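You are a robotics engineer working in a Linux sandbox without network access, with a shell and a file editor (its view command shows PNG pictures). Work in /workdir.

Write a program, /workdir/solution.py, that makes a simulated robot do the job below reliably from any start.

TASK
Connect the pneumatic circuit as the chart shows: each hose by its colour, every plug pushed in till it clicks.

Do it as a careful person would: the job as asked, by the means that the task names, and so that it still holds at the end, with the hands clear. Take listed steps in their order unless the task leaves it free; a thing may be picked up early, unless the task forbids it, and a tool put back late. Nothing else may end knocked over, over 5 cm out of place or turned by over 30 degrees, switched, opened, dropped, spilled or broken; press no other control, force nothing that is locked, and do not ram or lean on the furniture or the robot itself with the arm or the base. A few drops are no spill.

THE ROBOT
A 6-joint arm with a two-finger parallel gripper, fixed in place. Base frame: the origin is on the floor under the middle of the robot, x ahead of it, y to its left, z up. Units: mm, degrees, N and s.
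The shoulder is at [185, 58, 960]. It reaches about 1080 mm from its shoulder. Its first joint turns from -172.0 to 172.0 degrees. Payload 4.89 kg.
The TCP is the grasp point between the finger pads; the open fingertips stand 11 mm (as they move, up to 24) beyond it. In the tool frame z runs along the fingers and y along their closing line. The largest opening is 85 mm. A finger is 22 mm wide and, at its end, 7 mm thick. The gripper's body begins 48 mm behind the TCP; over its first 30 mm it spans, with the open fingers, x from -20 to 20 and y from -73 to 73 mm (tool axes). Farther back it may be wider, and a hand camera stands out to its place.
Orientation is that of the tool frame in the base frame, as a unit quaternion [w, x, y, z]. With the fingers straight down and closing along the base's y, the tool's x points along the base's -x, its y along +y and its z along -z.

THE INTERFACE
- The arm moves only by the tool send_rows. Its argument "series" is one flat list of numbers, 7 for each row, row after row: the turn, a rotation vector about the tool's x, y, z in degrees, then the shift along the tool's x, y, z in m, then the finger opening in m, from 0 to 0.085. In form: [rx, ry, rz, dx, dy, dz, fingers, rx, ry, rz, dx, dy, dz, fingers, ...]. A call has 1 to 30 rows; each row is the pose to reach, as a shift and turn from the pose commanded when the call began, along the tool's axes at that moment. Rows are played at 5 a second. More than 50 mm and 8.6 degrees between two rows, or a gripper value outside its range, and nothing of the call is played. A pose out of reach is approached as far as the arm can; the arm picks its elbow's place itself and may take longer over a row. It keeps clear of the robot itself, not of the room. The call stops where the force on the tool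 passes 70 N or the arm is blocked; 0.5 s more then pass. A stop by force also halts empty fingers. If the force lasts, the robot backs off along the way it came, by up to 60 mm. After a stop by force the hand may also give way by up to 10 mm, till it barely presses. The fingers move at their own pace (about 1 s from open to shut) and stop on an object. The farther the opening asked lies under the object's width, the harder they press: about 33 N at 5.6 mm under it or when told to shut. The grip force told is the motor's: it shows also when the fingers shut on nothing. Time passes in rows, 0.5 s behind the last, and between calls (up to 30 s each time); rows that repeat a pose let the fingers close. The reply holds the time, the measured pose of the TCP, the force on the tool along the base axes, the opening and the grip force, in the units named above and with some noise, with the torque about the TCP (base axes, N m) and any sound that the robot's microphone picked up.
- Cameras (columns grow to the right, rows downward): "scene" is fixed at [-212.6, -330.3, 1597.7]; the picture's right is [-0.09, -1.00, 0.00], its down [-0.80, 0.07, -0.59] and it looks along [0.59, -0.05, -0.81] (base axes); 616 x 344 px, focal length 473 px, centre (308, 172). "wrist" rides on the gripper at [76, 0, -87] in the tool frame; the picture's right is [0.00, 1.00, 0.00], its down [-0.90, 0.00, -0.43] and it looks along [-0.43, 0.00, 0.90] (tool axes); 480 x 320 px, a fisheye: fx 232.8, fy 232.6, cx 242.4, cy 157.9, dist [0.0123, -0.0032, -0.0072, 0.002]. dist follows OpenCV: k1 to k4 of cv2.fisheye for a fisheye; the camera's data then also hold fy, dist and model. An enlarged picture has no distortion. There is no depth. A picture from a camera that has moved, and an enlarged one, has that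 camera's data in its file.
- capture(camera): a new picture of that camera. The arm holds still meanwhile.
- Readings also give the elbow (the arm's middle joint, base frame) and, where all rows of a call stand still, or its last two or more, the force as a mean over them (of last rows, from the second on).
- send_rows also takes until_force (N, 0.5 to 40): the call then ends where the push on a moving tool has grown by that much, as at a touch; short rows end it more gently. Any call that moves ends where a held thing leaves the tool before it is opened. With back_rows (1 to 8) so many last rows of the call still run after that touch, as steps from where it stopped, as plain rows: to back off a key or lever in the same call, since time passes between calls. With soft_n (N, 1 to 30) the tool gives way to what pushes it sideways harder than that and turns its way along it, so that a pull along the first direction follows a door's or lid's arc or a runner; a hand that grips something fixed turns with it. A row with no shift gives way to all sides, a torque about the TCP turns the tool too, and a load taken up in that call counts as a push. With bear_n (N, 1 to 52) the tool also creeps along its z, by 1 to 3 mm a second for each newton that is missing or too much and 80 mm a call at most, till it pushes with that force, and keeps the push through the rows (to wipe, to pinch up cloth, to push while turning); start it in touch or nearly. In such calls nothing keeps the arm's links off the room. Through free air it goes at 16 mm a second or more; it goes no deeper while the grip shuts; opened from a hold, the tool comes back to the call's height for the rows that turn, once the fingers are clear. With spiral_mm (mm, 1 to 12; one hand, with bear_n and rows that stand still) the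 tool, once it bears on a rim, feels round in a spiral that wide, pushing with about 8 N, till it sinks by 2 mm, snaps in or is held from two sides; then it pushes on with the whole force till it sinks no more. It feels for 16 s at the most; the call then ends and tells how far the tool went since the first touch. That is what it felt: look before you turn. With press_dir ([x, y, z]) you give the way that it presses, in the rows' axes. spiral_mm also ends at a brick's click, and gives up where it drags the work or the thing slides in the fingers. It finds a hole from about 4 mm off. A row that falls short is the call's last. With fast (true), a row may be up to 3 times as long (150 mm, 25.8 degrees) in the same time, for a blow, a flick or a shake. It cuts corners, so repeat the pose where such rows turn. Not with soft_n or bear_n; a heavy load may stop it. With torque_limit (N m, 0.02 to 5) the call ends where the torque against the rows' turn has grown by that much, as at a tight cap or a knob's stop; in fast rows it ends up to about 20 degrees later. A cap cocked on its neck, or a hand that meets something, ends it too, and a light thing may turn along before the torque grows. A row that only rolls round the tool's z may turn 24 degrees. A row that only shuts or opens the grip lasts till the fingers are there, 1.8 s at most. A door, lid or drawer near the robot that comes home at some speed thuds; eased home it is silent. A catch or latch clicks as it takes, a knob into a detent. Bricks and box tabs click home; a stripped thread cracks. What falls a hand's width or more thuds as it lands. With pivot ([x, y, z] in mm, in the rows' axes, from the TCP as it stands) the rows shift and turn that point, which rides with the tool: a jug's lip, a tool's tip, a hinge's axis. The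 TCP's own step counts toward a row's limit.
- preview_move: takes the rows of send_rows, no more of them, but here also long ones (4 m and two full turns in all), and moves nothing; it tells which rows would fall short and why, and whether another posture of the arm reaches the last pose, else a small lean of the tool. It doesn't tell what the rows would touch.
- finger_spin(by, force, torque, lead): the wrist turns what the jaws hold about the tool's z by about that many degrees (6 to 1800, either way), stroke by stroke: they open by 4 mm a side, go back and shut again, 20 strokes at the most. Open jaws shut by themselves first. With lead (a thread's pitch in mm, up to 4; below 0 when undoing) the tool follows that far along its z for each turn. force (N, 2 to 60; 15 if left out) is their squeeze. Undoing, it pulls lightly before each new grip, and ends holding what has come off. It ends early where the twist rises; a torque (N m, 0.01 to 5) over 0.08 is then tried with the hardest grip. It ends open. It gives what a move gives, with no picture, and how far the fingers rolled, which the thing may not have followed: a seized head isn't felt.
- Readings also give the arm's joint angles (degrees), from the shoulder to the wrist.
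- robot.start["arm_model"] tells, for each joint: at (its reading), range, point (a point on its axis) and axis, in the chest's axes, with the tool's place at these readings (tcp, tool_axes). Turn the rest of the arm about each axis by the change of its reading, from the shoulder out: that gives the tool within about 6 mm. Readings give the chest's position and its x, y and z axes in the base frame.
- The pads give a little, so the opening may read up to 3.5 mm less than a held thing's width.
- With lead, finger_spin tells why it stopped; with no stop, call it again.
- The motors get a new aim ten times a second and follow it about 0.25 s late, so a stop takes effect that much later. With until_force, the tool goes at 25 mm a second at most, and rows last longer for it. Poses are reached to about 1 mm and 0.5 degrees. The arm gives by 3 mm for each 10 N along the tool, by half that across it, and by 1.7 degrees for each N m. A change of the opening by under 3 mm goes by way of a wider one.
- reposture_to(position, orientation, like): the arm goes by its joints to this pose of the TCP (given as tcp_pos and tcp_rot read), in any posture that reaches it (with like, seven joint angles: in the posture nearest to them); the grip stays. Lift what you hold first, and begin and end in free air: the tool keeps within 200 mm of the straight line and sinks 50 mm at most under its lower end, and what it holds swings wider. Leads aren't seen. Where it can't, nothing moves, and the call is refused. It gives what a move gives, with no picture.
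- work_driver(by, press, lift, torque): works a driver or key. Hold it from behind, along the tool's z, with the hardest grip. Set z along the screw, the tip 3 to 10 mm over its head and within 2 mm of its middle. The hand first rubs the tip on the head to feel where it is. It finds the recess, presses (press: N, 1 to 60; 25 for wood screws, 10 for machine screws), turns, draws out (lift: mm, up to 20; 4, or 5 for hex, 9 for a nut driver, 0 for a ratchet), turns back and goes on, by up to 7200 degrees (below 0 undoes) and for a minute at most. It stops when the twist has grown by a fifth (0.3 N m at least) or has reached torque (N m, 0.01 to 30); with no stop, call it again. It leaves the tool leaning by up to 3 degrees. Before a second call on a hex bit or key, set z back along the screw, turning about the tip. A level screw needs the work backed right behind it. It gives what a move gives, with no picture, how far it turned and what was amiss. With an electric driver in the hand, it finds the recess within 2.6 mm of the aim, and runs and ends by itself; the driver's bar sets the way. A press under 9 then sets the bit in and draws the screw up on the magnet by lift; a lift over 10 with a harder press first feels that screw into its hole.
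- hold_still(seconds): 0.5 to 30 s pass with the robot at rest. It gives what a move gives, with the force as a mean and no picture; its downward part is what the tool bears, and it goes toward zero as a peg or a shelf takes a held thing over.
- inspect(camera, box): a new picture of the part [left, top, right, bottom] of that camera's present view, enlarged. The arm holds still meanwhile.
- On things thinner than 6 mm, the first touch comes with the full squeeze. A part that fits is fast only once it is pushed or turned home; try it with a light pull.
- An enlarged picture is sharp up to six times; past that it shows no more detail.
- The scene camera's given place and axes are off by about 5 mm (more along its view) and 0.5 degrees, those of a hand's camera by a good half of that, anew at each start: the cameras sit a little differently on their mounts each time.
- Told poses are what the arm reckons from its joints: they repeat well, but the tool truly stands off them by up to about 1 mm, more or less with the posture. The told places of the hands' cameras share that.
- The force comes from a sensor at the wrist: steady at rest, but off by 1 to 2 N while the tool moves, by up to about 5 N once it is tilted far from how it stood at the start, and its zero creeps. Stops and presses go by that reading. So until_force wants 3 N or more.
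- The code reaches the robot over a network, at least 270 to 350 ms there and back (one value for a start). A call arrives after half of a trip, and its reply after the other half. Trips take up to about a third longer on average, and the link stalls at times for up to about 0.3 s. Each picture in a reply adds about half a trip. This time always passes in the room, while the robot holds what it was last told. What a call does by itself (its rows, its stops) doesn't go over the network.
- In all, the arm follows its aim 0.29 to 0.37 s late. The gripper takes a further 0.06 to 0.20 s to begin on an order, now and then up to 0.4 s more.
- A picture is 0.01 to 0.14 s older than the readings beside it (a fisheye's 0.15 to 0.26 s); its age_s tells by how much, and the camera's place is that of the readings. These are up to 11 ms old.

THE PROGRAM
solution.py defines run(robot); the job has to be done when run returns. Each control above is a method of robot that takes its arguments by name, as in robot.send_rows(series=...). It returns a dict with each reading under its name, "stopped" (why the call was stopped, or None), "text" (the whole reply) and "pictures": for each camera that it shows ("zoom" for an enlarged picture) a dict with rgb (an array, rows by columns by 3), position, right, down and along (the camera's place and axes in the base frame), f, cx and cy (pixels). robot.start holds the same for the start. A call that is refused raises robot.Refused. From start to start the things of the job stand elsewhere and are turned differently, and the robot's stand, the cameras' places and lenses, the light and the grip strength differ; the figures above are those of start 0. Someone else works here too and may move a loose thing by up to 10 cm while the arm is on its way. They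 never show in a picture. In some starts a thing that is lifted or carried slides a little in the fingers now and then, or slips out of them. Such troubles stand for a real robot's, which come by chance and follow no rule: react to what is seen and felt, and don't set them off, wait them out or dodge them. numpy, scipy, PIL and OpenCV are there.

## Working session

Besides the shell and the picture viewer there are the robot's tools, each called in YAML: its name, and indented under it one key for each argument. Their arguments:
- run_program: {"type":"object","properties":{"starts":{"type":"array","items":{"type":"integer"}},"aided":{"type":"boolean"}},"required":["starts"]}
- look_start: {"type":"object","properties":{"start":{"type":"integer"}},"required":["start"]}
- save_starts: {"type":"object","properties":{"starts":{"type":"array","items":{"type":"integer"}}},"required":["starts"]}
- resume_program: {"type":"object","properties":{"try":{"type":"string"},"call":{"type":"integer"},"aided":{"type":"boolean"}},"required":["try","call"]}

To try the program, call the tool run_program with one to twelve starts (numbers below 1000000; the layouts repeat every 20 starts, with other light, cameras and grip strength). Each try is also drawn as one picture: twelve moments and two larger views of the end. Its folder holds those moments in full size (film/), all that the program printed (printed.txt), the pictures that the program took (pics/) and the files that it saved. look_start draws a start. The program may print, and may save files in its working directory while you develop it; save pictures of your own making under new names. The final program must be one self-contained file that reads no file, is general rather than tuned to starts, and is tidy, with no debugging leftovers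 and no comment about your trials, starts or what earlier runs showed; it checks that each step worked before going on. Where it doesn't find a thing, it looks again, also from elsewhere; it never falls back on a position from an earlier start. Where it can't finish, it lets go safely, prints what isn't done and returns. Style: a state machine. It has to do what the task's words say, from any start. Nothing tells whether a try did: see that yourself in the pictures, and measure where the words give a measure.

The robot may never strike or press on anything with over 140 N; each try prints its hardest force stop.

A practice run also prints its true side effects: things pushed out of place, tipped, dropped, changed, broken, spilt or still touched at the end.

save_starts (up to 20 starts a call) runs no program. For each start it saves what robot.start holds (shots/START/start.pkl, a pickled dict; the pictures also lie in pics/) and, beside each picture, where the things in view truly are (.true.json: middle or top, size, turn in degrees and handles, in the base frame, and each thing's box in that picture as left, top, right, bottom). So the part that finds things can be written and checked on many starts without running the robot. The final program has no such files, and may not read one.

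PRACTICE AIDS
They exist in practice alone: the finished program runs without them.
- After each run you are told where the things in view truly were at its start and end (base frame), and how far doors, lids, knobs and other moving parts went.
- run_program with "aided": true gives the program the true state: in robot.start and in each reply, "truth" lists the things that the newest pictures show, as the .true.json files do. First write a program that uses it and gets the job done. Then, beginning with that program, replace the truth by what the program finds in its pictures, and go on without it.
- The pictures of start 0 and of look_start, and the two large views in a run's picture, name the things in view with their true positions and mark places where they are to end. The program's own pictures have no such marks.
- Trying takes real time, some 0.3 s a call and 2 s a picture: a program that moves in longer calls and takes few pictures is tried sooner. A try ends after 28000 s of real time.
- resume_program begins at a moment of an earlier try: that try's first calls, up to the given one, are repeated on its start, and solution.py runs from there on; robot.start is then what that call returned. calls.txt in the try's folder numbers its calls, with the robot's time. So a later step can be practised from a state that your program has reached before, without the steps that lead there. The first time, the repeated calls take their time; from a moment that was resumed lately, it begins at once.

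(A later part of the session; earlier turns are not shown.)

```bash
cd /workdir/dev && cat p5_job.py
```

```text
# ---------------------------------------------------------------- the job

BOARD_MIDDLE = np.array([115.0, 90.0, 54.0])
CALIBRATION_EYES = np.array([(115, -20, 440), (-100, 0, 300), (115, -170, 290), (330, 0, 300), (115, -10, 260)], float)
CHART_EYES = np.array([(100, -20, 400), (200, 0, 380), (0, 0, 380), (100, -60, 320), (100, 60, 460)], float)
SIDE_ZONES = np.array([(-165, 55, 0), (440, 55, 0)], float)
SEARCH_ZONES = np.array([*SIDE_ZONES, (125, 75, 40), (-165, 270, 0), (130, 250, 0), (440, 270, 0),
                         (-120, -100, 0), (130, -100, 0), (380, -100, 0), (640, 80, 30)], float)
PROBES = [(0, 0), (2, 0), (-2, 0), (0, 2), (0, -2), (4, 0), (-4, 0), (2.5, 2), (-2.5, 2), (2.5, -2), (-2.5, -2)]
HOVER = 11.0  # height of a held plug's tip over its port while they are lined up
SEATING_FORCE = 12.5  # N; more than the seal's friction behind the click
TRIES_PER_HOSE = 10


class Job:
    """The state machine: each state is a method that returns the next one."""

    def __init__(self, robot):
        self.arm = Arm(robot)
        self.room = Room(self.arm)
        self.circuit = None  # the two ports of each colour
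        self.colour = None  # of the hose in work
        self.place = BOARD_MIDDLE  # where its loose plug was last known to be
        self.plan = None
        self.grasp = None  # while something is lifted
        self.setbacks = Counter()  # by colour
        self.misses = 0  # grasps in a row that took no plug
        self.idle = 0.0  # what the upward force reads without a load

    def go(self, *poses, jaws=None, **manner):
        self.arm.play(*self.room.way(list(poses), **manner), jaws)

    def look(self, target, distance, radius):
        """Looks at a place from three sides and notes the hoses and plugs there."""
        views = []
        for pose in self.room.viewpoints(target, distance, twist=40.0 * self.setbacks[self.colour]):
            self.go(pose, jaws=85.0)
            views.append(self.arm.zoom(target, radius))
        self.room.update(views, target)
        return views

    def free_ports(self, colour):
        return [port for port in self.circuit[colour] if port not in self.room.seated]

    def anchor(self):
        """The place of the port that the hose in work is already plugged into, or None."""
        return next((PORTS[port] for port in self.circuit[self.colour] if port in self.room.seated), None)

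    def loose_plugs(self):
        anchor = self.anchor()
        plugs = [plug for plug in self.room.plugs if plug.colour == self.colour
                 and (anchor is None or norm(plug.centre - anchor) < HOSE_LENGTH + 30)]
        return plugs[:len(self.free_ports(self.colour))]

    def best_plan(self, plugs):
        plans = [next(plans_for(self.room, plug, self.circuit[self.colour]), None) for plug in plugs]
        return min(filter(None, plans), key=lambda plan: plan.cost - 5 * plan.grasp.plug.score, default=None)

    def come_over(self, grasp):
        self.go((grasp.pos + 160 * UP, grasp.axes), (grasp.pos + 25 * UP, grasp.axes), jaws=grasp.jaws)
        self.arm.aim = self.arm.pos, self.arm.axes

    def lower(self, goal):
        """Goes down to the goal, or to just short of whatever the hand meets first."""
        arm = self.arm
        if arm.slide(goal + 4 * UP, pace=5.0, until_force=7.0) or arm.slide(goal, pace=1.0, until_force=6.0):
            log("   touch", arm.pos - goal, arm.force)
            arm.slide(arm.pos + 0.8 * UP, rest=1)

    def let_go(self):
        """Opens the fingers, draws them back and rises."""
        arm = self.arm
        self.grasp = None
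        arm.slide(arm.aim[0], jaws=max(arm.jaws, RELEASE_JAWS))
        arm.aim = arm.pos, arm.axes
        back = arm.pos - 35 * arm.axes[:, 2]
        poses = [(place, arm.axes) for place in (back, back + 80 * UP, at_least(back + 80 * UP, TRAVEL_HEIGHT))]
        poses = [pose for pose in poses if self.room.allows(*pose, arm.jaws, 0.0)]
        if poses and arm.pos[2] < TRAVEL_HEIGHT:
            arm.play(*arm.route(poses, pace=15.0))

    def push(self, force, depth):
        """Pushes down in small steps till the force is felt or the tool has sunk so far; gently once it has clicked."""
        arm = self.arm
        for _ in range(15):
            if arm.force[2] - self.idle > (min(force, SEATING_FORCE) if arm.clicked else force) or arm.pos[2] < depth:
                break
            arm.slide(arm.aim[0] - 2.5 * UP, pace=1.3, rest=2)
            log("  push", arm.pos[2] - depth, arm.force[2] - self.idle, arm.clicked)

    def ease_off(self):
        self.arm.slide(self.arm.pos - UP, pace=4.0)

    # The states.

    def find_board(self):
        """Finds the board in either camera, raising and turning the hand to see more if need be."""
        arm = self.arm
        start, heading = arm.aim[0], attitude_angles(arm.aim[1])[0]
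        aside = unit(np.cross(UP, start - arm.shoulder))
        glances = [(start + 70 * UP + shift * aside, attitude(heading + swing, -15.0))
                   for shift, swing in ((0, 0), (80, 90), (80, 180), (-80, -90), (-80, 0))]
        for glance in [None] + [glance for glance in glances if arm.ease(*glance) > 0]:
            if glance:
                arm.play(*arm.route([glance]), until_force=12.0)
            for camera in ("wrist", "scene"):
                view = arm.capture(camera)
                closer = (arm.enlarge(camera, *hint) for hint in board_hints(view))
                for pose in map(board_pose, itertools.chain([view], closer)):
                    if pose is not None:
                        arm.shift_frame(pose[:3], pose[3])
                        return self.calibrate
        raise Setback("the board is not in view")

    def calibrate(self):
        """Measures the board's place and the camera's mounting from several sides."""
        self.arm.camera_error = np.zeros(6)
        views = []
        for eye in CALIBRATION_EYES:
            pose = viewpoint(BOARD_MIDDLE, eye, heading_of(eye - BOARD_MIDDLE))
            if self.room.allows(*pose, 85.0, 15.0):
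                self.go(pose)
                views.append(self.arm.zoom(BOARD_MIDDLE - [0, 20, 0], 170))
        pose, self.arm.camera_error, count = fit_board(views)
        self.arm.shift_frame(pose[:3], pose[3])
        log("calibrate", count, self.arm.origin, self.arm.yaw, self.arm.camera_error)
        return self.study_chart

    def study_chart(self):
        for eye in CHART_EYES:
            self.go(viewpoint(CHART_PLACE, eye, FRONT), jaws=85.0)
            pose, circuit = read_chart(self.arm.zoom(CHART_PLACE, 270))
            log("chart", pose, circuit and len(circuit))
            if circuit:
                self.room.chart, self.circuit = pose, circuit
                return self.survey
        raise Setback("the chart cannot be read")

    def survey(self):
        for zone in SIDE_ZONES:
            self.look(zone, 440, 215)
        return self.choose

    def choose(self):
        """Takes up the next hose; one that is begun comes first, one that keeps failing last."""
        colours = [colour for colour in COLOURS if self.free_ports(colour) and self.setbacks[colour] < TRIES_PER_HOSE]
        if not colours:
            return self.finish
        self.colour = min(colours, key=lambda colour: (self.setbacks[colour] // 5, len(self.free_ports(colour))))
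        plugs = self.loose_plugs()
        if not plugs:
            return self.search
        plan = self.best_plan(plugs) if len(plugs) > 1 else None
        self.place = (plan.grasp.plug if plan else plugs[0]).centre
        return self.examine

    def search(self):
        """Looks over the bench, from the last known place outward, till a plug of the hose shows."""
        anchor = self.anchor()
        for zone in sorted(SEARCH_ZONES, key=lambda zone: norm((zone - self.place)[:2])):
            if anchor is None or norm(zone - anchor) < HOSE_LENGTH + 100:
                self.look(zone, 420, 205)
                if self.loose_plugs():
                    return self.choose
        return self.pinch_hose

    def examine(self):
        """Looks closely at the plug and plans its way into a port."""
        among_hoses = any(norm(PORTS[port] - self.place) < 130 for port in self.room.seated)
        self.look(self.place, 350 if among_hoses else 280, 100)
        plugs = [plug for plug in self.loose_plugs() if norm((plug.centre - self.place)[:2]) < 75]
        if not plugs:
            raise Setback(f"no {self.colour} plug lies where it was expected")
        self.plan = self.best_plan(plugs)
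        return self.pick_up if self.plan and self.misses < 2 else self.pinch_hose

    def pick_up(self):
        arm, grasp = self.arm, self.plan.grasp
        plug = grasp.plug
        self.misses += 1
        self.come_over(grasp)
        view = arm.zoom(plug.centre, 45)
        likeness = view.likeness(self.colour, view.scale(plug.centre))
        seen = fit_plug([view], [likeness], self.colour, plug.centre, plug.axis)
        log("   pregrasp", seen.score, (seen.centre - plug.centre) @ np.array([plug.axis, grasp.axes[:, 1], UP]).T, angle_between(seen.axis, plug.axis))
        if seen.score < 0.4 * plug.score:
            raise Setback(f"the {self.colour} plug is no longer where it was")
        plug.centre[:2] = seen.centre[:2]
        self.lower(grasp.pos)
        arm.slide(arm.aim[0], rest=1, jaws=0.0)
        log("   closed", arm.opening, arm.reply["grip_force"], arm.force, arm.pos - grasp.pos)
        if abs(arm.opening - 2 * PLUG_RADIUS) > 1.5:
            raise Setback(f"the fingers did not close on the {self.colour} plug")
        self.grasp, self.misses = grasp, 0
        self.room.forget(self.colour)
        return self.carry

    def carry(self):
        arm = self.arm
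        for leg in self.plan.legs:
            arm.play(*arm.route(leg, pace=36.0, blend=STEADY))
            log("  leg", arm.pos, arm.force, arm.opening)
            if arm.opening < 2 * PLUG_RADIUS - 2:
                raise Setback(f"the {self.colour} plug has slipped")
        return self.line_up

    def line_up(self):
        """Sees how the plug sits in the fingers and sets it upright over the port's ring."""
        arm, plan, grasp = self.arm, self.plan, self.grasp
        port, fits, ring = PORTS[plan.port], [], None
        for height in (HOVER, HOVER + 20, HOVER + 45):
            arm.settle(*upright(grasp.held, port + height * UP, plan.heading))
            guess = grasp.held.carried(arm.pos, arm.axes)
            view = arm.zoom(guess.at(5), 38)
            fits.append(fit_held(view, guess, arm.axes[:, 1]).held_by(arm.pos, arm.axes))
            ring = ring_offset(view, plan.port, plan.heading) if height == HOVER else ring
            log("   held", fits[-1].score, arm.axes @ (fits[-1].at(PLUG_TIP) - grasp.held.at(PLUG_TIP)) @ np.array([level(plan.heading), level(plan.heading + 90), UP]).T, angle_between(fits[-1].axis, grasp.held.axis), "ring", ring)
            if fits[-1].score > 0.62:
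                break
        held = max(fits, key=lambda fit: fit.score)
        if held.score < 0.54:
            raise Setback(f"the {self.colour} plug does not sit right in the fingers")
        held.centre[1] = 0.0 if ring is None else held.centre[1] + ring[1]
        if angle_between(held.axis, grasp.held.axis) < 5:
            held = Plug(held.at(PLUG_TIP) - PLUG_TIP * grasp.held.axis, grasp.held.axis)
        else:
            swings = np.arange(-90, 91, 15.0)
            costs = heading_costs(self.room, held, plan.port, plan.heading + swings, self.room.hose_cloud())
            if costs.min() == np.inf:
                raise Setback(f"the {self.colour} plug has turned in the fingers")
            plan.heading += swings[np.argmin(costs + np.abs(swings) / 30)]
            self.go(*(upright(held, port + height * UP, plan.heading) for height in (80, 30)), pace=20.0)
        grasp.held = held
        arm.settle(*upright(held, port + 3 * UP, plan.heading))
        return self.plug_in

    def plug_in(self):
        """Feels for the hole with the plug's tip and pushes it in, past the click and home."""
        arm, plan = self.arm, self.plan
        flush = PORTS[plan.port] - arm.axes @ self.grasp.held.at(PLUG_TIP)
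        self.idle, arm.clicked = arm.force[2], False
        for probe in PROBES:
            above = flush + probe @ level(plan.heading + np.array([0.0, 90.0])) + 3 * UP
            if any(probe):
                arm.slide(above, pace=4.0)
            arm.slide(above - 8 * UP, pace=2.0, rest=2)
            self.push(6.5, flush[2] - 2.3)
            log("   probe", probe, flush[2] - arm.pos[2], arm.force[2] - self.idle)
            if arm.pos[2] < flush[2] - 2.3 or arm.clicked:
                self.push(18.0, flush[2] - 12)
                self.ease_off()
                return self.withdraw if arm.clicked else self.press_home
            arm.slide(above, pace=4.0)
        raise Setback(f"the {self.colour} plug does not enter {plan.port}")

    def press_home(self):
        """Grips a plug that stands part way in by its ferrule, where it cannot slide, and pushes on its shoulder."""
        arm, plan = self.arm, self.plan
        self.grasp = None
        arm.slide(arm.aim[0], jaws=19.0)
        arm.aim = arm.pos, arm.axes
        neck = PORTS[plan.port] + 31.5 * UP - 0.7 * level(plan.heading) - arm.axes @ TOE
        arm.slide(neck, pace=5.0, rest=2)
        self.idle = arm.force[2]
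        arm.slide(neck, rest=2, jaws=0.0)
        log("   neck", arm.opening, arm.force)
        if arm.opening > 6:
            self.push(24.0, neck[2] - 14)
            self.ease_off()
        if not arm.clicked:
            raise Setback(f"the {self.colour} plug did not click into {plan.port}")
        return self.withdraw

    def withdraw(self):
        self.let_go()
        self.room.seated[self.plan.port] = self.colour
        if self.plan.spot is None:
            return self.check_board
        self.place = self.plan.spot.centre
        self.look(self.place, 380, 180)
        return self.choose

    def check_board(self):
        """Sees that the plugs are still in, how the hoses stand, and where the chart is now."""
        room = self.room
        views = self.look(BOARD_MIDDLE, 470, 230)
        for port in [port for port in room.seated if looks_empty(views, port)]:
            log("!! empty again", port)
            self.setbacks[room.seated.pop(port)] += 1
        if len(room.seated) < len(PORTS):
            self.go(viewpoint(CHART_PLACE, CHART_EYES[-1], FRONT))
            pose, circuit = read_chart(self.arm.zoom(CHART_PLACE, 270))
            log("chart", pose, circuit == self.circuit)
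            room.chart = pose if circuit == self.circuit else room.chart
        return self.choose

    def pinch_hose(self):
        """Takes a hose whose plug is hidden or hemmed in by the hose itself."""
        arm, room = self.arm, self.room
        self.setbacks[self.colour] += 1
        self.misses = 0
        plugs, points, anchor = self.loose_plugs(), room.hoses[self.colour], self.anchor()
        if not plugs and len(points) == 0:
            raise Setback(f"the {self.colour} hose is nowhere in view")
        origin = points.mean(0) if anchor is None and not plugs else anchor
        end = plugs[0].at(PLUG_TAIL) if plugs else points[norm(points - origin).argmax()]
        grasp = pinch_for(room, self.colour, end)
        if grasp:
            self.look(grasp.pos - TOE[2] * UP, 330, 100)
            grasp = pinch_for(room, self.colour, end)
        if grasp is None:
            raise Setback(f"the {self.colour} hose offers no hold")
        self.come_over(grasp)
        self.lower(grasp.pos - 1.5 * UP)
        arm.slide(arm.aim[0], rest=1, jaws=0.0)
        log("!! pinch", end, grasp.pos, grasp.cost, arm.opening)
        if not 1 < arm.opening < 6:
            raise Setback(f"the fingers did not close on the {self.colour} hose")
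        self.grasp = grasp
        room.forget(self.colour)
        return self.put_down

    def put_down(self):
        """Lays what the fingers hold out on a clear part of the table."""
        arm, room, grasp, anchor = self.arm, self.room, self.grasp, self.anchor()
        self.grasp = None
        arm.slide(at_least(arm.aim[0], 170), pace=5.0, until_force=8.0)
        self.place, legs = putting_down(room, grasp, anchor)
        log("!! put down", self.place, [leg[-1][0] for leg in legs])
        for leg in legs:
            if arm.play(*arm.route(leg, pace=20.0), until_force=9.0):
                log("!! taut", arm.pos, arm.force)
        self.lower(arm.aim[0] - 25 * UP)
        self.let_go()
        self.look(self.place, 420, 205)
        return self.choose

    def recover(self):
        """Frees the hand after a setback and looks again."""
        arm = self.arm
        if self.circuit is None:
            return self.find_board if self.setbacks[None] < 3 else None
        if self.grasp and arm.opening > 2:
            return self.put_down
        self.place = np.r_[arm.pos[:2], 20.0]
        self.let_go()
        self.look(self.place, 440, 215)
        return self.choose

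    def finish(self):
        self.go((HUB + 110 * UP, attitude(FRONT)), jaws=85.0)


def run(robot):
    job = Job(robot)
    state = job.find_board
    while state and sum(job.setbacks.values()) < 3 * TRIES_PER_HOSE:
        try:
            trace(job, state)
            state = state()
        except (Setback, robot.Refused) as setback:
            print("Setback:", setback)
            log("!! setback", setback)
            job.setbacks[job.colour] += 1
            state = job.recover
    missing = [port for port in PORTS if port not in job.room.seated]
    print(f"Not done: no plug is in {', '.join(missing)}." if missing else "All eight plugs have clicked in.")
```

```bash
cd /workdir/dev && cat p3_room.py p4_plan.py hooks.py
```

```text
# ---------------------------------------------------------------- room

def hand_balls(jaws):
    """The hand as balls (x, y, z, radius) in the tool frame; the fingertips come first."""
    tips = [(x, 3.5, z, 3.5) for x in (-8, 0, 8) for z in (21, 14, 7)]
    finger = [(0, 9, 12, 7), (0, 10, -1, 10), (0, 11, -16, 11), (0, 14, -35, 18), (0, 15, -58, 21)]
    balls = [(x, side * (jaws / 2 + y), z, r) for x, y, z, r in tips + finger for side in (-1, 1)]
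    body = [(0, 0, -72, 26), (0, 0, -102, 40), (0, 0, -130, 40), (-44, 0, -106, 20), (-44, 0, -124, 20)]
    camera = [(80, 0, -94, 21), (66, 0, -114, 14), (50, 0, -126, 14)]
    return np.array(balls + body + camera, float)


FINGERTIPS, FINGERS = 18, 24  # so many of the first balls


class Room:
    """What is known of the things on the bench, and how near the arm comes to them."""

    def __init__(self, arm):
        self.arm = arm
        self.chart = None
        self.hoses = {colour: np.empty((0, 3)) for colour in COLOURS}
        self.plugs = []
        self.seated = {}

    def chart_distance(self, points):
        if self.chart is None:
            return box_distance(points, np.array([-240, 250, 0]), np.array([430, 500, 265]))
        local = (points - self.chart[:3]) @ turn(self.chart[3] * UP)
        return np.maximum(box_distance(local, *CHART_BOX), local @ np.cross([1, 0, 0], CHART_SLOPE))

    def distance(self, points):
        """From the table, the board, the wall, the chart and the rest that must not be touched."""
        near = np.minimum(points[..., 2], np.minimum(points[..., 0] - WALL, self.chart_distance(points) - 8))
        for low, high in [*BOXES, *CLUTTER]:
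            near = np.minimum(near, box_distance(points, low, high))
        for port in self.seated:
            near = np.minimum(near, Plug.seated_in(port).distance(points))
        return near

    def balls(self, pos, axes, jaws):
        """Middles and radii of the balls that make up hand, wrist and forearm, for many poses."""
        hand = hand_balls(jaws)
        middles, radii = [pos[..., None, :] + hand[:, :3] @ np.swapaxes(axes, -1, -2)], [hand[:, 3]]
        _, links = self.arm.solve(pos, axes)
        for name, count in (("wrist 3", 3), ("wrist 2", 3), ("wrist 1", 3), ("forearm", 7)):
            start, end, radius = links[name]
            middles.append(np.linspace(start, end, count, axis=-2))
            radii.append(np.full(count, radius))
        return np.nan_to_num(np.concatenate(middles, -2), nan=-1000.0), np.concatenate(radii)

    def gaps(self, pos, axes, jaws):
        middles, radii = self.balls(pos, axes, jaws)
        return self.distance(middles) - radii

    def allows(self, pos, axes, jaws, gap=5.0):
        return (self.gaps(pos, axes, jaws).min(-1) > gap) & (self.arm.ease(pos, axes) > 0)

    def update(self, views, target):
        """Replaces what is known of the hoses by what the views show, as far as they all reach."""
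        def covers(points):
            return np.all([view.contains(view.project(points), 20 * view.scale(target)) for view in views], 0)

        def wanted(points):
            return covers(points) & (self.chart_distance(points) > 6)

        self.plugs = [plug for plug in self.plugs if not covers(plug.centre)]
        for colour in COLOURS:
            points, plugs = find_hose(views, colour, target)
            old = self.hoses[colour]
            self.hoses[colour] = np.vstack([old[~covers(old)], points[wanted(points)]])
            self.plugs += [plug for plug in plugs if wanted(plug.centre)]
        seated = [Plug.seated_in(port) for port in self.seated]
        self.plugs = [plug for plug in distinct(self.plugs) if all(other.distance(plug.centre) > 5 for other in seated)]
        for colour, points in self.hoses.items():
            for plug in self.plugs + seated:
                points = points[plug.distance(points) > (7 if colour == "black" else 2)]
            self.hoses[colour] = points
        shadows = cKDTree(self.hose_cloud(but="black")).query(self.hoses["black"])[0] < 8
        self.hoses["black"] = self.hoses["black"][~shadows]

    def forget(self, colour):
        self.plugs = [plug for plug in self.plugs if plug.colour != colour]
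        self.hoses[colour] = np.empty((0, 3))

    def hose_cloud(self, but=None):
        """Points on all hoses and loose plugs but those of one colour."""
        return np.vstack([points for colour, points in self.hoses.items() if colour != but]
                         + [plug.at(np.arange(-20, 21, 5.0)) for plug in self.plugs if plug.colour != but])

    def brushes(self, pos, axes, jaws, cloud):
        """0 to 1 for each of the arm's balls: how far it runs into the hoses of the cloud."""
        middles, radii = self.balls(pos, axes, jaws)
        return ramp(cKDTree(cloud).query(middles, distance_upper_bound=60)[0] - radii, 3, -3)

    def way(self, poses, **manner):
        """Rows that lead through the poses, by way of the air over the board if the straight way is not clear."""
        arm = self.arm
        (here, now), (there, then) = arm.aim, poses[0]
        halfway = attitude((arm.angles(here, now)[0] + arm.angles(there, then)[0]) / 2)
        detours = [(min(here[2], there[2]), [])]
        for height in (200.0, TRAVEL_HEIGHT, 400.0):
            start, end, hub = (at_least(p, height) for p in (here, there, HUB))
            detours += [(height, [(start, now), *between, (end, then)])
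                        for between in ([], [(hub, halfway)], [(hub, now), (hub, then)])]
        gap = min(15.0, *(self.gaps(*pose, arm.jaws).min() - 2 for pose in [arm.aim, *poses]))
        ease = min(0.0, arm.ease(here, now) - 1)
        ways = []
        for height, detour in detours:
            rows = arm.route(detour + poses, **manner)
            if self.gaps(*rows, arm.jaws).min() > gap and arm.ease(*rows).min() > ease:
                low = height < TRAVEL_HEIGHT - 10 and norm((there - here)[:2]) > 180
                ways.append((self.brushes(*rows, arm.jaws, self.hose_cloud()).sum() + 0.1 * len(rows[0]) + 5 * low, rows))
        if not ways:
            raise Setback("there is no clear way")
        return min(ways, key=lambda way: way[0])[1]

    def viewpoints(self, target, distance, twist=0.0):
        """Three poses from which the camera looks down on the target, as steeply as the arm allows."""
        spread = 0.21 * distance * level(twist + np.array([15.0, 135.0, 255.0]))
        for share in np.linspace(0, 1, 21):
            middle = (1 - share) * (target + distance * UP) + share * (HUB + 110 * UP + 100 * level(FRONT))
            poses = [viewpoint(target, eye, FRONT) for eye in middle + spread]
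            if all(self.allows(*pose, 85.0, 25.0) for pose in poses):
                return poses
        raise Setback("the camera cannot get there")


# ---------------------------------------------------------------- planning

HEEL, TOE = np.array([-11.0, 0.0, 24.0]), np.array([11.0, 0.0, 24.0])  # the pads' corners in the tool frame
SLANT_COSTS = {45: 0.0, 52: 0.6, 38: 0.6, 30: 2.0}
RELEASE_JAWS = 24.0
HANGING_DROP = 292.0  # from the tip of a plug held upright down to the tip of the one that hangs from it
HANGING_CLEAR = 135.0  # height at which a hanging plug passes over the board and its plugs
LAYING_RUN = 65.0  # straight stretch laid behind a plug's middle, which gives it its direction
LAYING_REACH = 175.0  # from the end of that stretch to the hose's other end
LAYING_ANCHORS = np.array([(x, y, 0) for x in (-215, -150, 410, 490) for y in (-50, 240)], float)


@dataclass
class Grasp:
    plug: Plug
    held: Plug  # the same plug in the tool frame
    axes: np.ndarray
    jaws: float
    cost: float

    @property
    def pos(self):
        return self.plug.centre - self.axes @ self.held.centre


@dataclass
class Plan:
    grasp: Grasp
    port: str
    heading: float  # the side of the port that the hand is on
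    spot: Plug  # where the hose's other plug is to be laid, or None if that is seated
    cost: float
    legs: list = None  # lists of poses; the arm rests after each list


def held_at(slant):
    """A plug in the tool frame, gripped by fingers that slant toward its tip; the tip stands out."""
    cos, sin = np.cos(np.radians(slant)), np.sin(np.radians(slant))
    axis, down = np.array([cos, 0, sin]), np.array([-sin, 0, cos])
    return Plug(HEEL + (22 * cos - 8.0) * axis - 6.3 * down, axis)


def upright(held, tip, heading):
    """The tool pose that has the held plug's tip at a place and pointing down."""
    axes = attitude(heading, -np.degrees(np.arctan2(held.axis[0], held.axis[2])))
    return tip - axes @ held.at(PLUG_TIP), axes


def segment_distance(points, start, end):
    """Level distance of points from stretches."""
    along, offset = (end - start)[..., :2], (points - start)[..., :2]
    share = np.clip((offset * along).sum(-1) / (norm(along) ** 2 + 1e-9), 0, 1)
    return norm(offset - share[..., None] * along)


def descent_costs(room, pos, axes, jaws, cloud, plug):
    """The cost of coming down to each pose and closing there, for what is in the way besides the plug."""
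    descent = pos + np.multiply.outer([0, 8, 20, 45, 90, 160], UP)[:, None]
    gaps = room.gaps(descent, axes, jaws).min(0)
    tips, hand = gaps[:, :FINGERTIPS].min(1), gaps[:, FINGERTIPS:].min(1)
    cost = 3 * ramp(tips, 0.5, -1.5) + ramp(gaps[:, FINGERS:].min(1), 10, 2)
    middles, radii = room.balls(pos, axes, jaws)
    for other in room.plugs:
        if other is not plug:
            cost += 8 * ramp((other.distance(middles) - radii).min(1), 1, -3)
    brushes = np.maximum(room.brushes(descent[:3], axes, jaws, cloud).max(0), room.brushes(pos, axes, 10, cloud))
    cost += 5 * brushes[:, :FINGERTIPS].max(1) + 0.2 * brushes[:, FINGERTIPS:].sum(1)
    return np.where((tips > -1.5) & (hand > 2) & (room.arm.ease(descent, axes).min(0) > 0), cost, np.inf)


def grasps_for(room, plug):
    """The best grasp of a plug for each slant that has one."""
    own = room.hoses[plug.colour]
    cloud = np.vstack([room.hose_cloud(but=plug.colour), own[segment_distance(own, plug.at(25), plug.at(-50)) > 8]])
    rise = 90 - angle_between(plug.axis, UP)
    rolls = np.array([0, -10, 10, -25, 25, -45, 45] + [-90, 90, -135, 135, 180] * int(rise < -50), float)
    found = []
    for slant, slant_cost in SLANT_COSTS.items():
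        held = held_at(slant)
        axes = turn(np.outer(rolls, plug.axis)) @ attitude(heading_of(plug.axis), slant + rise)
        options = []
        for jaws, jaws_cost in ((25.0, 0.0), (19.0, 0.7)):
            costs = descent_costs(room, plug.centre - axes @ held.centre, axes, jaws, cloud, plug)
            costs += slant_cost + jaws_cost + np.minimum(np.abs(rolls) / 15, 2)
            options += [Grasp(plug, held, axes[k], jaws, costs[k]) for k in np.flatnonzero(costs < np.inf)]
        found += sorted(options, key=lambda grasp: grasp.cost)[:1]
    return found


def pinch_for(room, colour, end):
    """The best grasp of a hose itself, a little way from its loose end, or None."""
    own = room.hoses[colour]
    options = []
    for point in own[(norm(own - end) > 25) & (norm(own - end) < 200)][::4]:
        near = own[norm(own - point) < 14]
        middle = near.mean(0)
        _, spread, directions = np.linalg.svd((near - middle) * [1, 1, 0])
        if len(near) < 8 or spread[1] > 0.2 * spread[0] or middle[2] < ground_height(middle) - 4:
            continue
        onward = directions[0] * np.sign(directions[0] @ (end - middle))
        plug = Plug(middle + (norm(end - middle) - PLUG_TAIL) * onward, onward, colour)
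        axes = attitude(heading_of(onward) + np.array([0.0, 180.0]))
        pos = at_least(middle - 12 * UP, ground_height(middle) + 1) + TOE[2] * UP
        cloud = room.hose_cloud()
        cloud = cloud[segment_distance(cloud, middle - 30 * onward, middle + 30 * onward) > 5]
        costs = descent_costs(room, np.array([pos, pos]), axes, 19.0, cloud, None) + abs(norm(end - middle) - 45) / 25
        options += [Grasp(plug, plug.held_by(pos, axes[k]), axes[k], 19.0, costs[k])
                    for k in np.flatnonzero(costs < np.inf)]
    return min(options, key=lambda grasp: grasp.cost, default=None)


def heading_costs(room, held, port, headings, cloud):
    """The cost of plugging in with the hand on each of these sides of the port."""
    pos, axes = upright(held, PORTS[port] - (PLUG_TIP - PLUG_FACE) * UP, headings)
    stops = np.array([pos, pos + 40 * UP, pos + 80 * UP, pos + 120 * UP, pos - 35 * axes[..., 2]])
    gap = room.gaps(stops, axes, RELEASE_JAWS)[..., FINGERS:].min((0, 2))
    ease = room.arm.ease(stops, axes).min(0)
    brushes = room.brushes(stops, axes, RELEASE_JAWS, cloud).max(0).sum(1)
    return np.where((gap > 4) & (ease > 0), 0.7 * brushes + ramp(gap, 12, 4) + 2 * ramp(ease, 15, 0), np.inf)


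def table_space(room, points):
    """How far points on the table are from its edges and from the things on it."""
    x, y, _ = points.T
    edges = [x - TABLE_LEFT, y - TABLE_FRONT, TABLE_BACK - y, room.chart_distance(points)]
    boxes = [box_distance(points[:, :2], low[:2], high[:2]) for low, high in [BOXES[0], *CLUTTER]]
    return np.min(edges + boxes, 0)


def laying_spots(room, colour, anchor, open_ports):
    """Clear places on the table for a plug on a hose that runs to the anchor, with their costs, the best first."""
    x, y, heading = (a.ravel() for a in np.meshgrid(np.arange(-260, 540, 15.0), np.arange(-60, 300, 15.0),
                                                    np.arange(-180, 180, 15.0)))
    centres, axes = np.column_stack([x, y, 0 * x + PLUG_RADIUS]), level(heading)
    bends = centres - LAYING_RUN * axes
    onward = (anchor - bends) * [1, 1, 0]
    space = table_space(room, centres)
    cost = np.abs(norm(onward) - LAYING_REACH) / 25 + (angle_between(onward, -axes) / 35) ** 2 + 5 * ramp(space, 115, 30)
    keep = (space > 40) & (norm(onward) < LAYING_REACH + 45) & (cost < 9)
    centres, axes, bends, heading, cost = (a[keep] for a in (centres, axes, bends, heading, cost))
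    cost += 5 * ramp(cKDTree(room.hose_cloud(but=colour)[:, :2]).query(centres[:, :2])[0], 70, 10)
    for port in open_ports:
        cost += 4 * ramp(segment_distance(PORTS[port], bends, anchor), 55, 15)
    for stray in (-25, 0, 25):
        tool = attitude(heading + stray, 42.0)
        pos = centres - tool @ held_at(42).centre
        cost += 2.0 * ((room.gaps(pos, tool, 25.0)[:, FINGERS:].min(1) < 3) | (room.arm.ease(pos, tool) < 0))
    return [(Plug(centres[k], axes[k]), cost[k]) for k in np.argsort(cost)[:25]]


def hanging_legs(room, plan):
    """Ways to lift a hose clear by one plug, lay the other on its spot and go on to the port; the best first."""
    grasp, spot = plan.grasp, plan.spot
    start, aside = grasp.plug.at(-70) * [1, 1, 0], 30 * level(plan.heading)
    touch = spot.at(PLUG_TIP) * [1, 1, 0] + aside + HANGING_DROP * UP
    bend, port = touch - (LAYING_RUN + PLUG_TIP) * (spot.axis + UP), PORTS[plan.port]
    cloud = room.hose_cloud(but=grasp.plug.colour)
    arches = cloud[segment_distance(cloud, start, spot.centre) < 60, 2].max(initial=0)
    over = at_least(port + 75 * UP, min(cloud[segment_distance(cloud, bend, port) < 45, 2].max(initial=0) + 20, 200))
    laying = [touch + 30 * (spot.axis + UP), bend, over, port + 40 * UP]
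    for share in (0.0, 0.2, 0.4):
        for clear in np.linspace(max(arches + 25, HANGING_CLEAR), HANGING_CLEAR, 3):
            above = start + share * (HUB - start) * [1, 1, 0] + (HANGING_DROP + clear) * UP
            legs = [[above], [touch + 30 * spot.axis + clear * UP], laying]
            yield [[upright(grasp.held, tip, plan.heading) for tip in leg] for leg in legs]


def looping_legs(room, plan, partner):
    """Ways to take a hose's second plug to its port, with the loop kept off the open ports; the best first."""
    grasp, port = plan.grasp, PORTS[plan.port]
    middle, span = (port + PORTS[partner]) / 2, port - PORTS[partner]
    others = [PORTS[other] for other in PORTS if other != plan.port and other not in room.seated]
    side = min((sign * unit(np.cross(span, UP)) for sign in (1, -1)),
               key=lambda side: sum(norm(other - middle - 65 * side) < 85 for other in others)
               - 0.1 * side @ unit(grasp.plug.centre - middle))
    for share in (1.0, 0.6, 0.2):
        beside = port + share * np.sqrt(max(180 ** 2 - span @ span, 100 ** 2)) * side - 0.25 * span
        yield [[upright(grasp.held, tip, plan.heading)
                for tip in (beside + 130 * UP, beside + 90 * UP, port + 90 * UP, port + 40 * UP)]]


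def plans_for(room, plug, ports):
    """Ways to bring a loose plug into one of the two ports of its hose, the best first."""
    headings = np.arange(-180, 180, 15.0)
    free = [port for port in ports if port not in room.seated]
    grasps = grasps_for(room, plug)
    plans = []
    for port in free if grasps else []:
        others = [other for other in PORTS if other != port and other not in room.seated]
        ends = laying_spots(room, plug.colour, PORTS[port], others) if len(free) == 2 else [(None, 0.0)]
        for grasp in grasps:
            wrists = room.arm.solve(*upright(grasp.held, PORTS[port], headings))[0][:, 5]
            costs = heading_costs(room, grasp.held, port, headings, room.hose_cloud(but=plug.colour)) + grasp.cost
            costs += np.nan_to_num(np.abs(wrists - room.arm.solve(grasp.pos, grasp.axes)[0][5])) / 150
            for spot, spot_cost in ends:
                trail = (plug.centre if spot is None else spot.at(-LAYING_RUN)) - PORTS[port]
                total = costs + spot_cost + 3 * ramp(np.abs(wrap(headings - heading_of(trail))), 110, 30)
                plans += [Plan(grasp, port, headings[k], spot, total[k]) for k in np.flatnonzero(total < np.inf)]
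    for plan in sorted(plans, key=lambda plan: plan.cost)[:300]:
        partner, = set(ports) - {plan.port}
        lifted = plan.grasp.pos + 110 * UP, plan.grasp.axes
        for legs in hanging_legs(room, plan) if plan.spot else looping_legs(room, plan, partner):
            if room.allows(*room.arm.route(sum(legs, []), start=lifted), 14.0, 15.0).all():
                plan.legs = [[lifted], *legs]
                yield plan
                break


def putting_down(room, grasp, anchor):
    """A clear place for the held end of a hose, and the legs of poses that end a little above it."""
    origins = LAYING_ANCHORS if anchor is None else [anchor]
    options = [(cost + norm(spot.centre - room.arm.pos) / 150, spot, origin) for origin in origins
               for spot, cost in laying_spots(room, grasp.plug.colour, origin, [])]
    for _, spot, origin in sorted(options, key=lambda option: option[0]):
        axes = turn((heading_of(spot.axis) - heading_of(grasp.axes @ grasp.held.axis)) * UP) @ grasp.axes
        pos = at_least(spot.centre - axes @ grasp.held.centre, 28.0) + 28 * UP
        places = [at_least(pos, 170), pos]
        if anchor is None:
            height = HOSE_LENGTH + HANGING_CLEAR
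            places = [at_least(room.arm.pos, height), origin + height * UP, origin + HANGING_DROP * UP, *places]
        legs = [[(place, axes)] for place in places]
        if room.allows(*room.arm.route(sum(legs, [])), 14.0, 10.0).all():
            return spot.centre, legs
    raise Setback("there is no clear place for the hose")


# ---- development hooks
import pickle as _pk, time as _time, traceback as _tb, base64 as _b64
np.set_printoptions(precision=1,suppress=True,linewidth=200)
_LOG=[]; _ST=[]; _RESUME=None
def log(*a):
    _LOG.append('%d '%len(_REC.log)+' '.join('%.2f'%x if isinstance(x,(float,np.floating)) else str(x) for x in a))
def _pack(o):
    if isinstance(o,(Plug,Grasp,Plan)): return {'__c':type(o).__name__,**{k:_pack(v) for k,v in o.__dict__.items()}}
    if isinstance(o,Counter): return Counter(o)
    if isinstance(o,dict): return {k:_pack(v) for k,v in o.items() if k not in('arm','room','robot','reply')}
    if isinstance(o,(list,tuple)): return type(o)(_pack(v) for v in o)
    return o.copy() if isinstance(o,np.ndarray) else o
def _unpack(o):
    if isinstance(o,Counter): return o
    if isinstance(o,dict):
        d={k:_unpack(v) for k,v in o.items()}
        return globals()[d.pop('__c')](**d) if '__c' in d else d
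    return type(o)(_unpack(v) for v in o) if isinstance(o,(list,tuple)) else o
def _restore(job,s):
    job.__dict__.update(_unpack(s['job'])); job.room.__dict__.update(_unpack(s['room'])); job.arm.__dict__.update(_unpack(s['arm']))
def trace(job,state):
    a=job.arm; n=state.__name__
    if n=='pick_up':
        p=job.plan; g=p.grasp
        log('PLAN t=%d'%a.reply['time'],g.plug.colour,g.plug.centre,'hd %.0f rise %.0f sc %.2f slant %.0f jaws %.0f gcost %.1f'%(heading_of(g.plug.axis),90-angle_between(g.plug.axis,UP),g.plug.score,90-angle_between(g.held.axis,UP),g.jaws,g.cost),'->',p.port,'h %.0f cost %.1f'%(p.heading,p.cost),*(['spot',p.spot.centre[:2],'%.0f'%heading_of(p.spot.axis)] if p.spot else []))
    if n in('search','press_home'): log('!!',n)
    _ST.append(dict(i=len(_REC.log),state=n,job=_pack(job.__dict__),room=_pack(job.room.__dict__),arm=_pack(a.__dict__)))
class _Rec:
    def __init__(s, robot):
        s._r=robot; s.start=robot.start; s.Refused=robot.Refused; s.log=[]
    def __getattr__(s,n):
        f=getattr(s._r,n)
        def g(**kw):
            d=f(**kw); s.log.append((n,kw,d))
            if d.get('heard') and 'snap' not in str(d['heard']): log('!! heard',d['heard'])
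            return d
        return g
_run=run
def run(robot):
    global _REC
    _REC=r=_Rec(robot)
    if _RESUME:
        s,r.start,reply=_pk.loads(_b64.b64decode(_RESUME))
        def find_board(job):
            _restore(job,s); job.arm.reply=reply
            return getattr(job,s['state'])
        Job.find_board=find_board
    try: _run(r)
    except Exception:
        log('!! CRASH',_tb.format_exc()); print('CRASH')
    finally:
        open('log.txt','w').write('\n'.join(_LOG)+'\n')
        open('log.pkl','wb').write(_pk.dumps((r.start,r.log)))
        _pk.dump(_ST,open('states.pkl','wb'))
```

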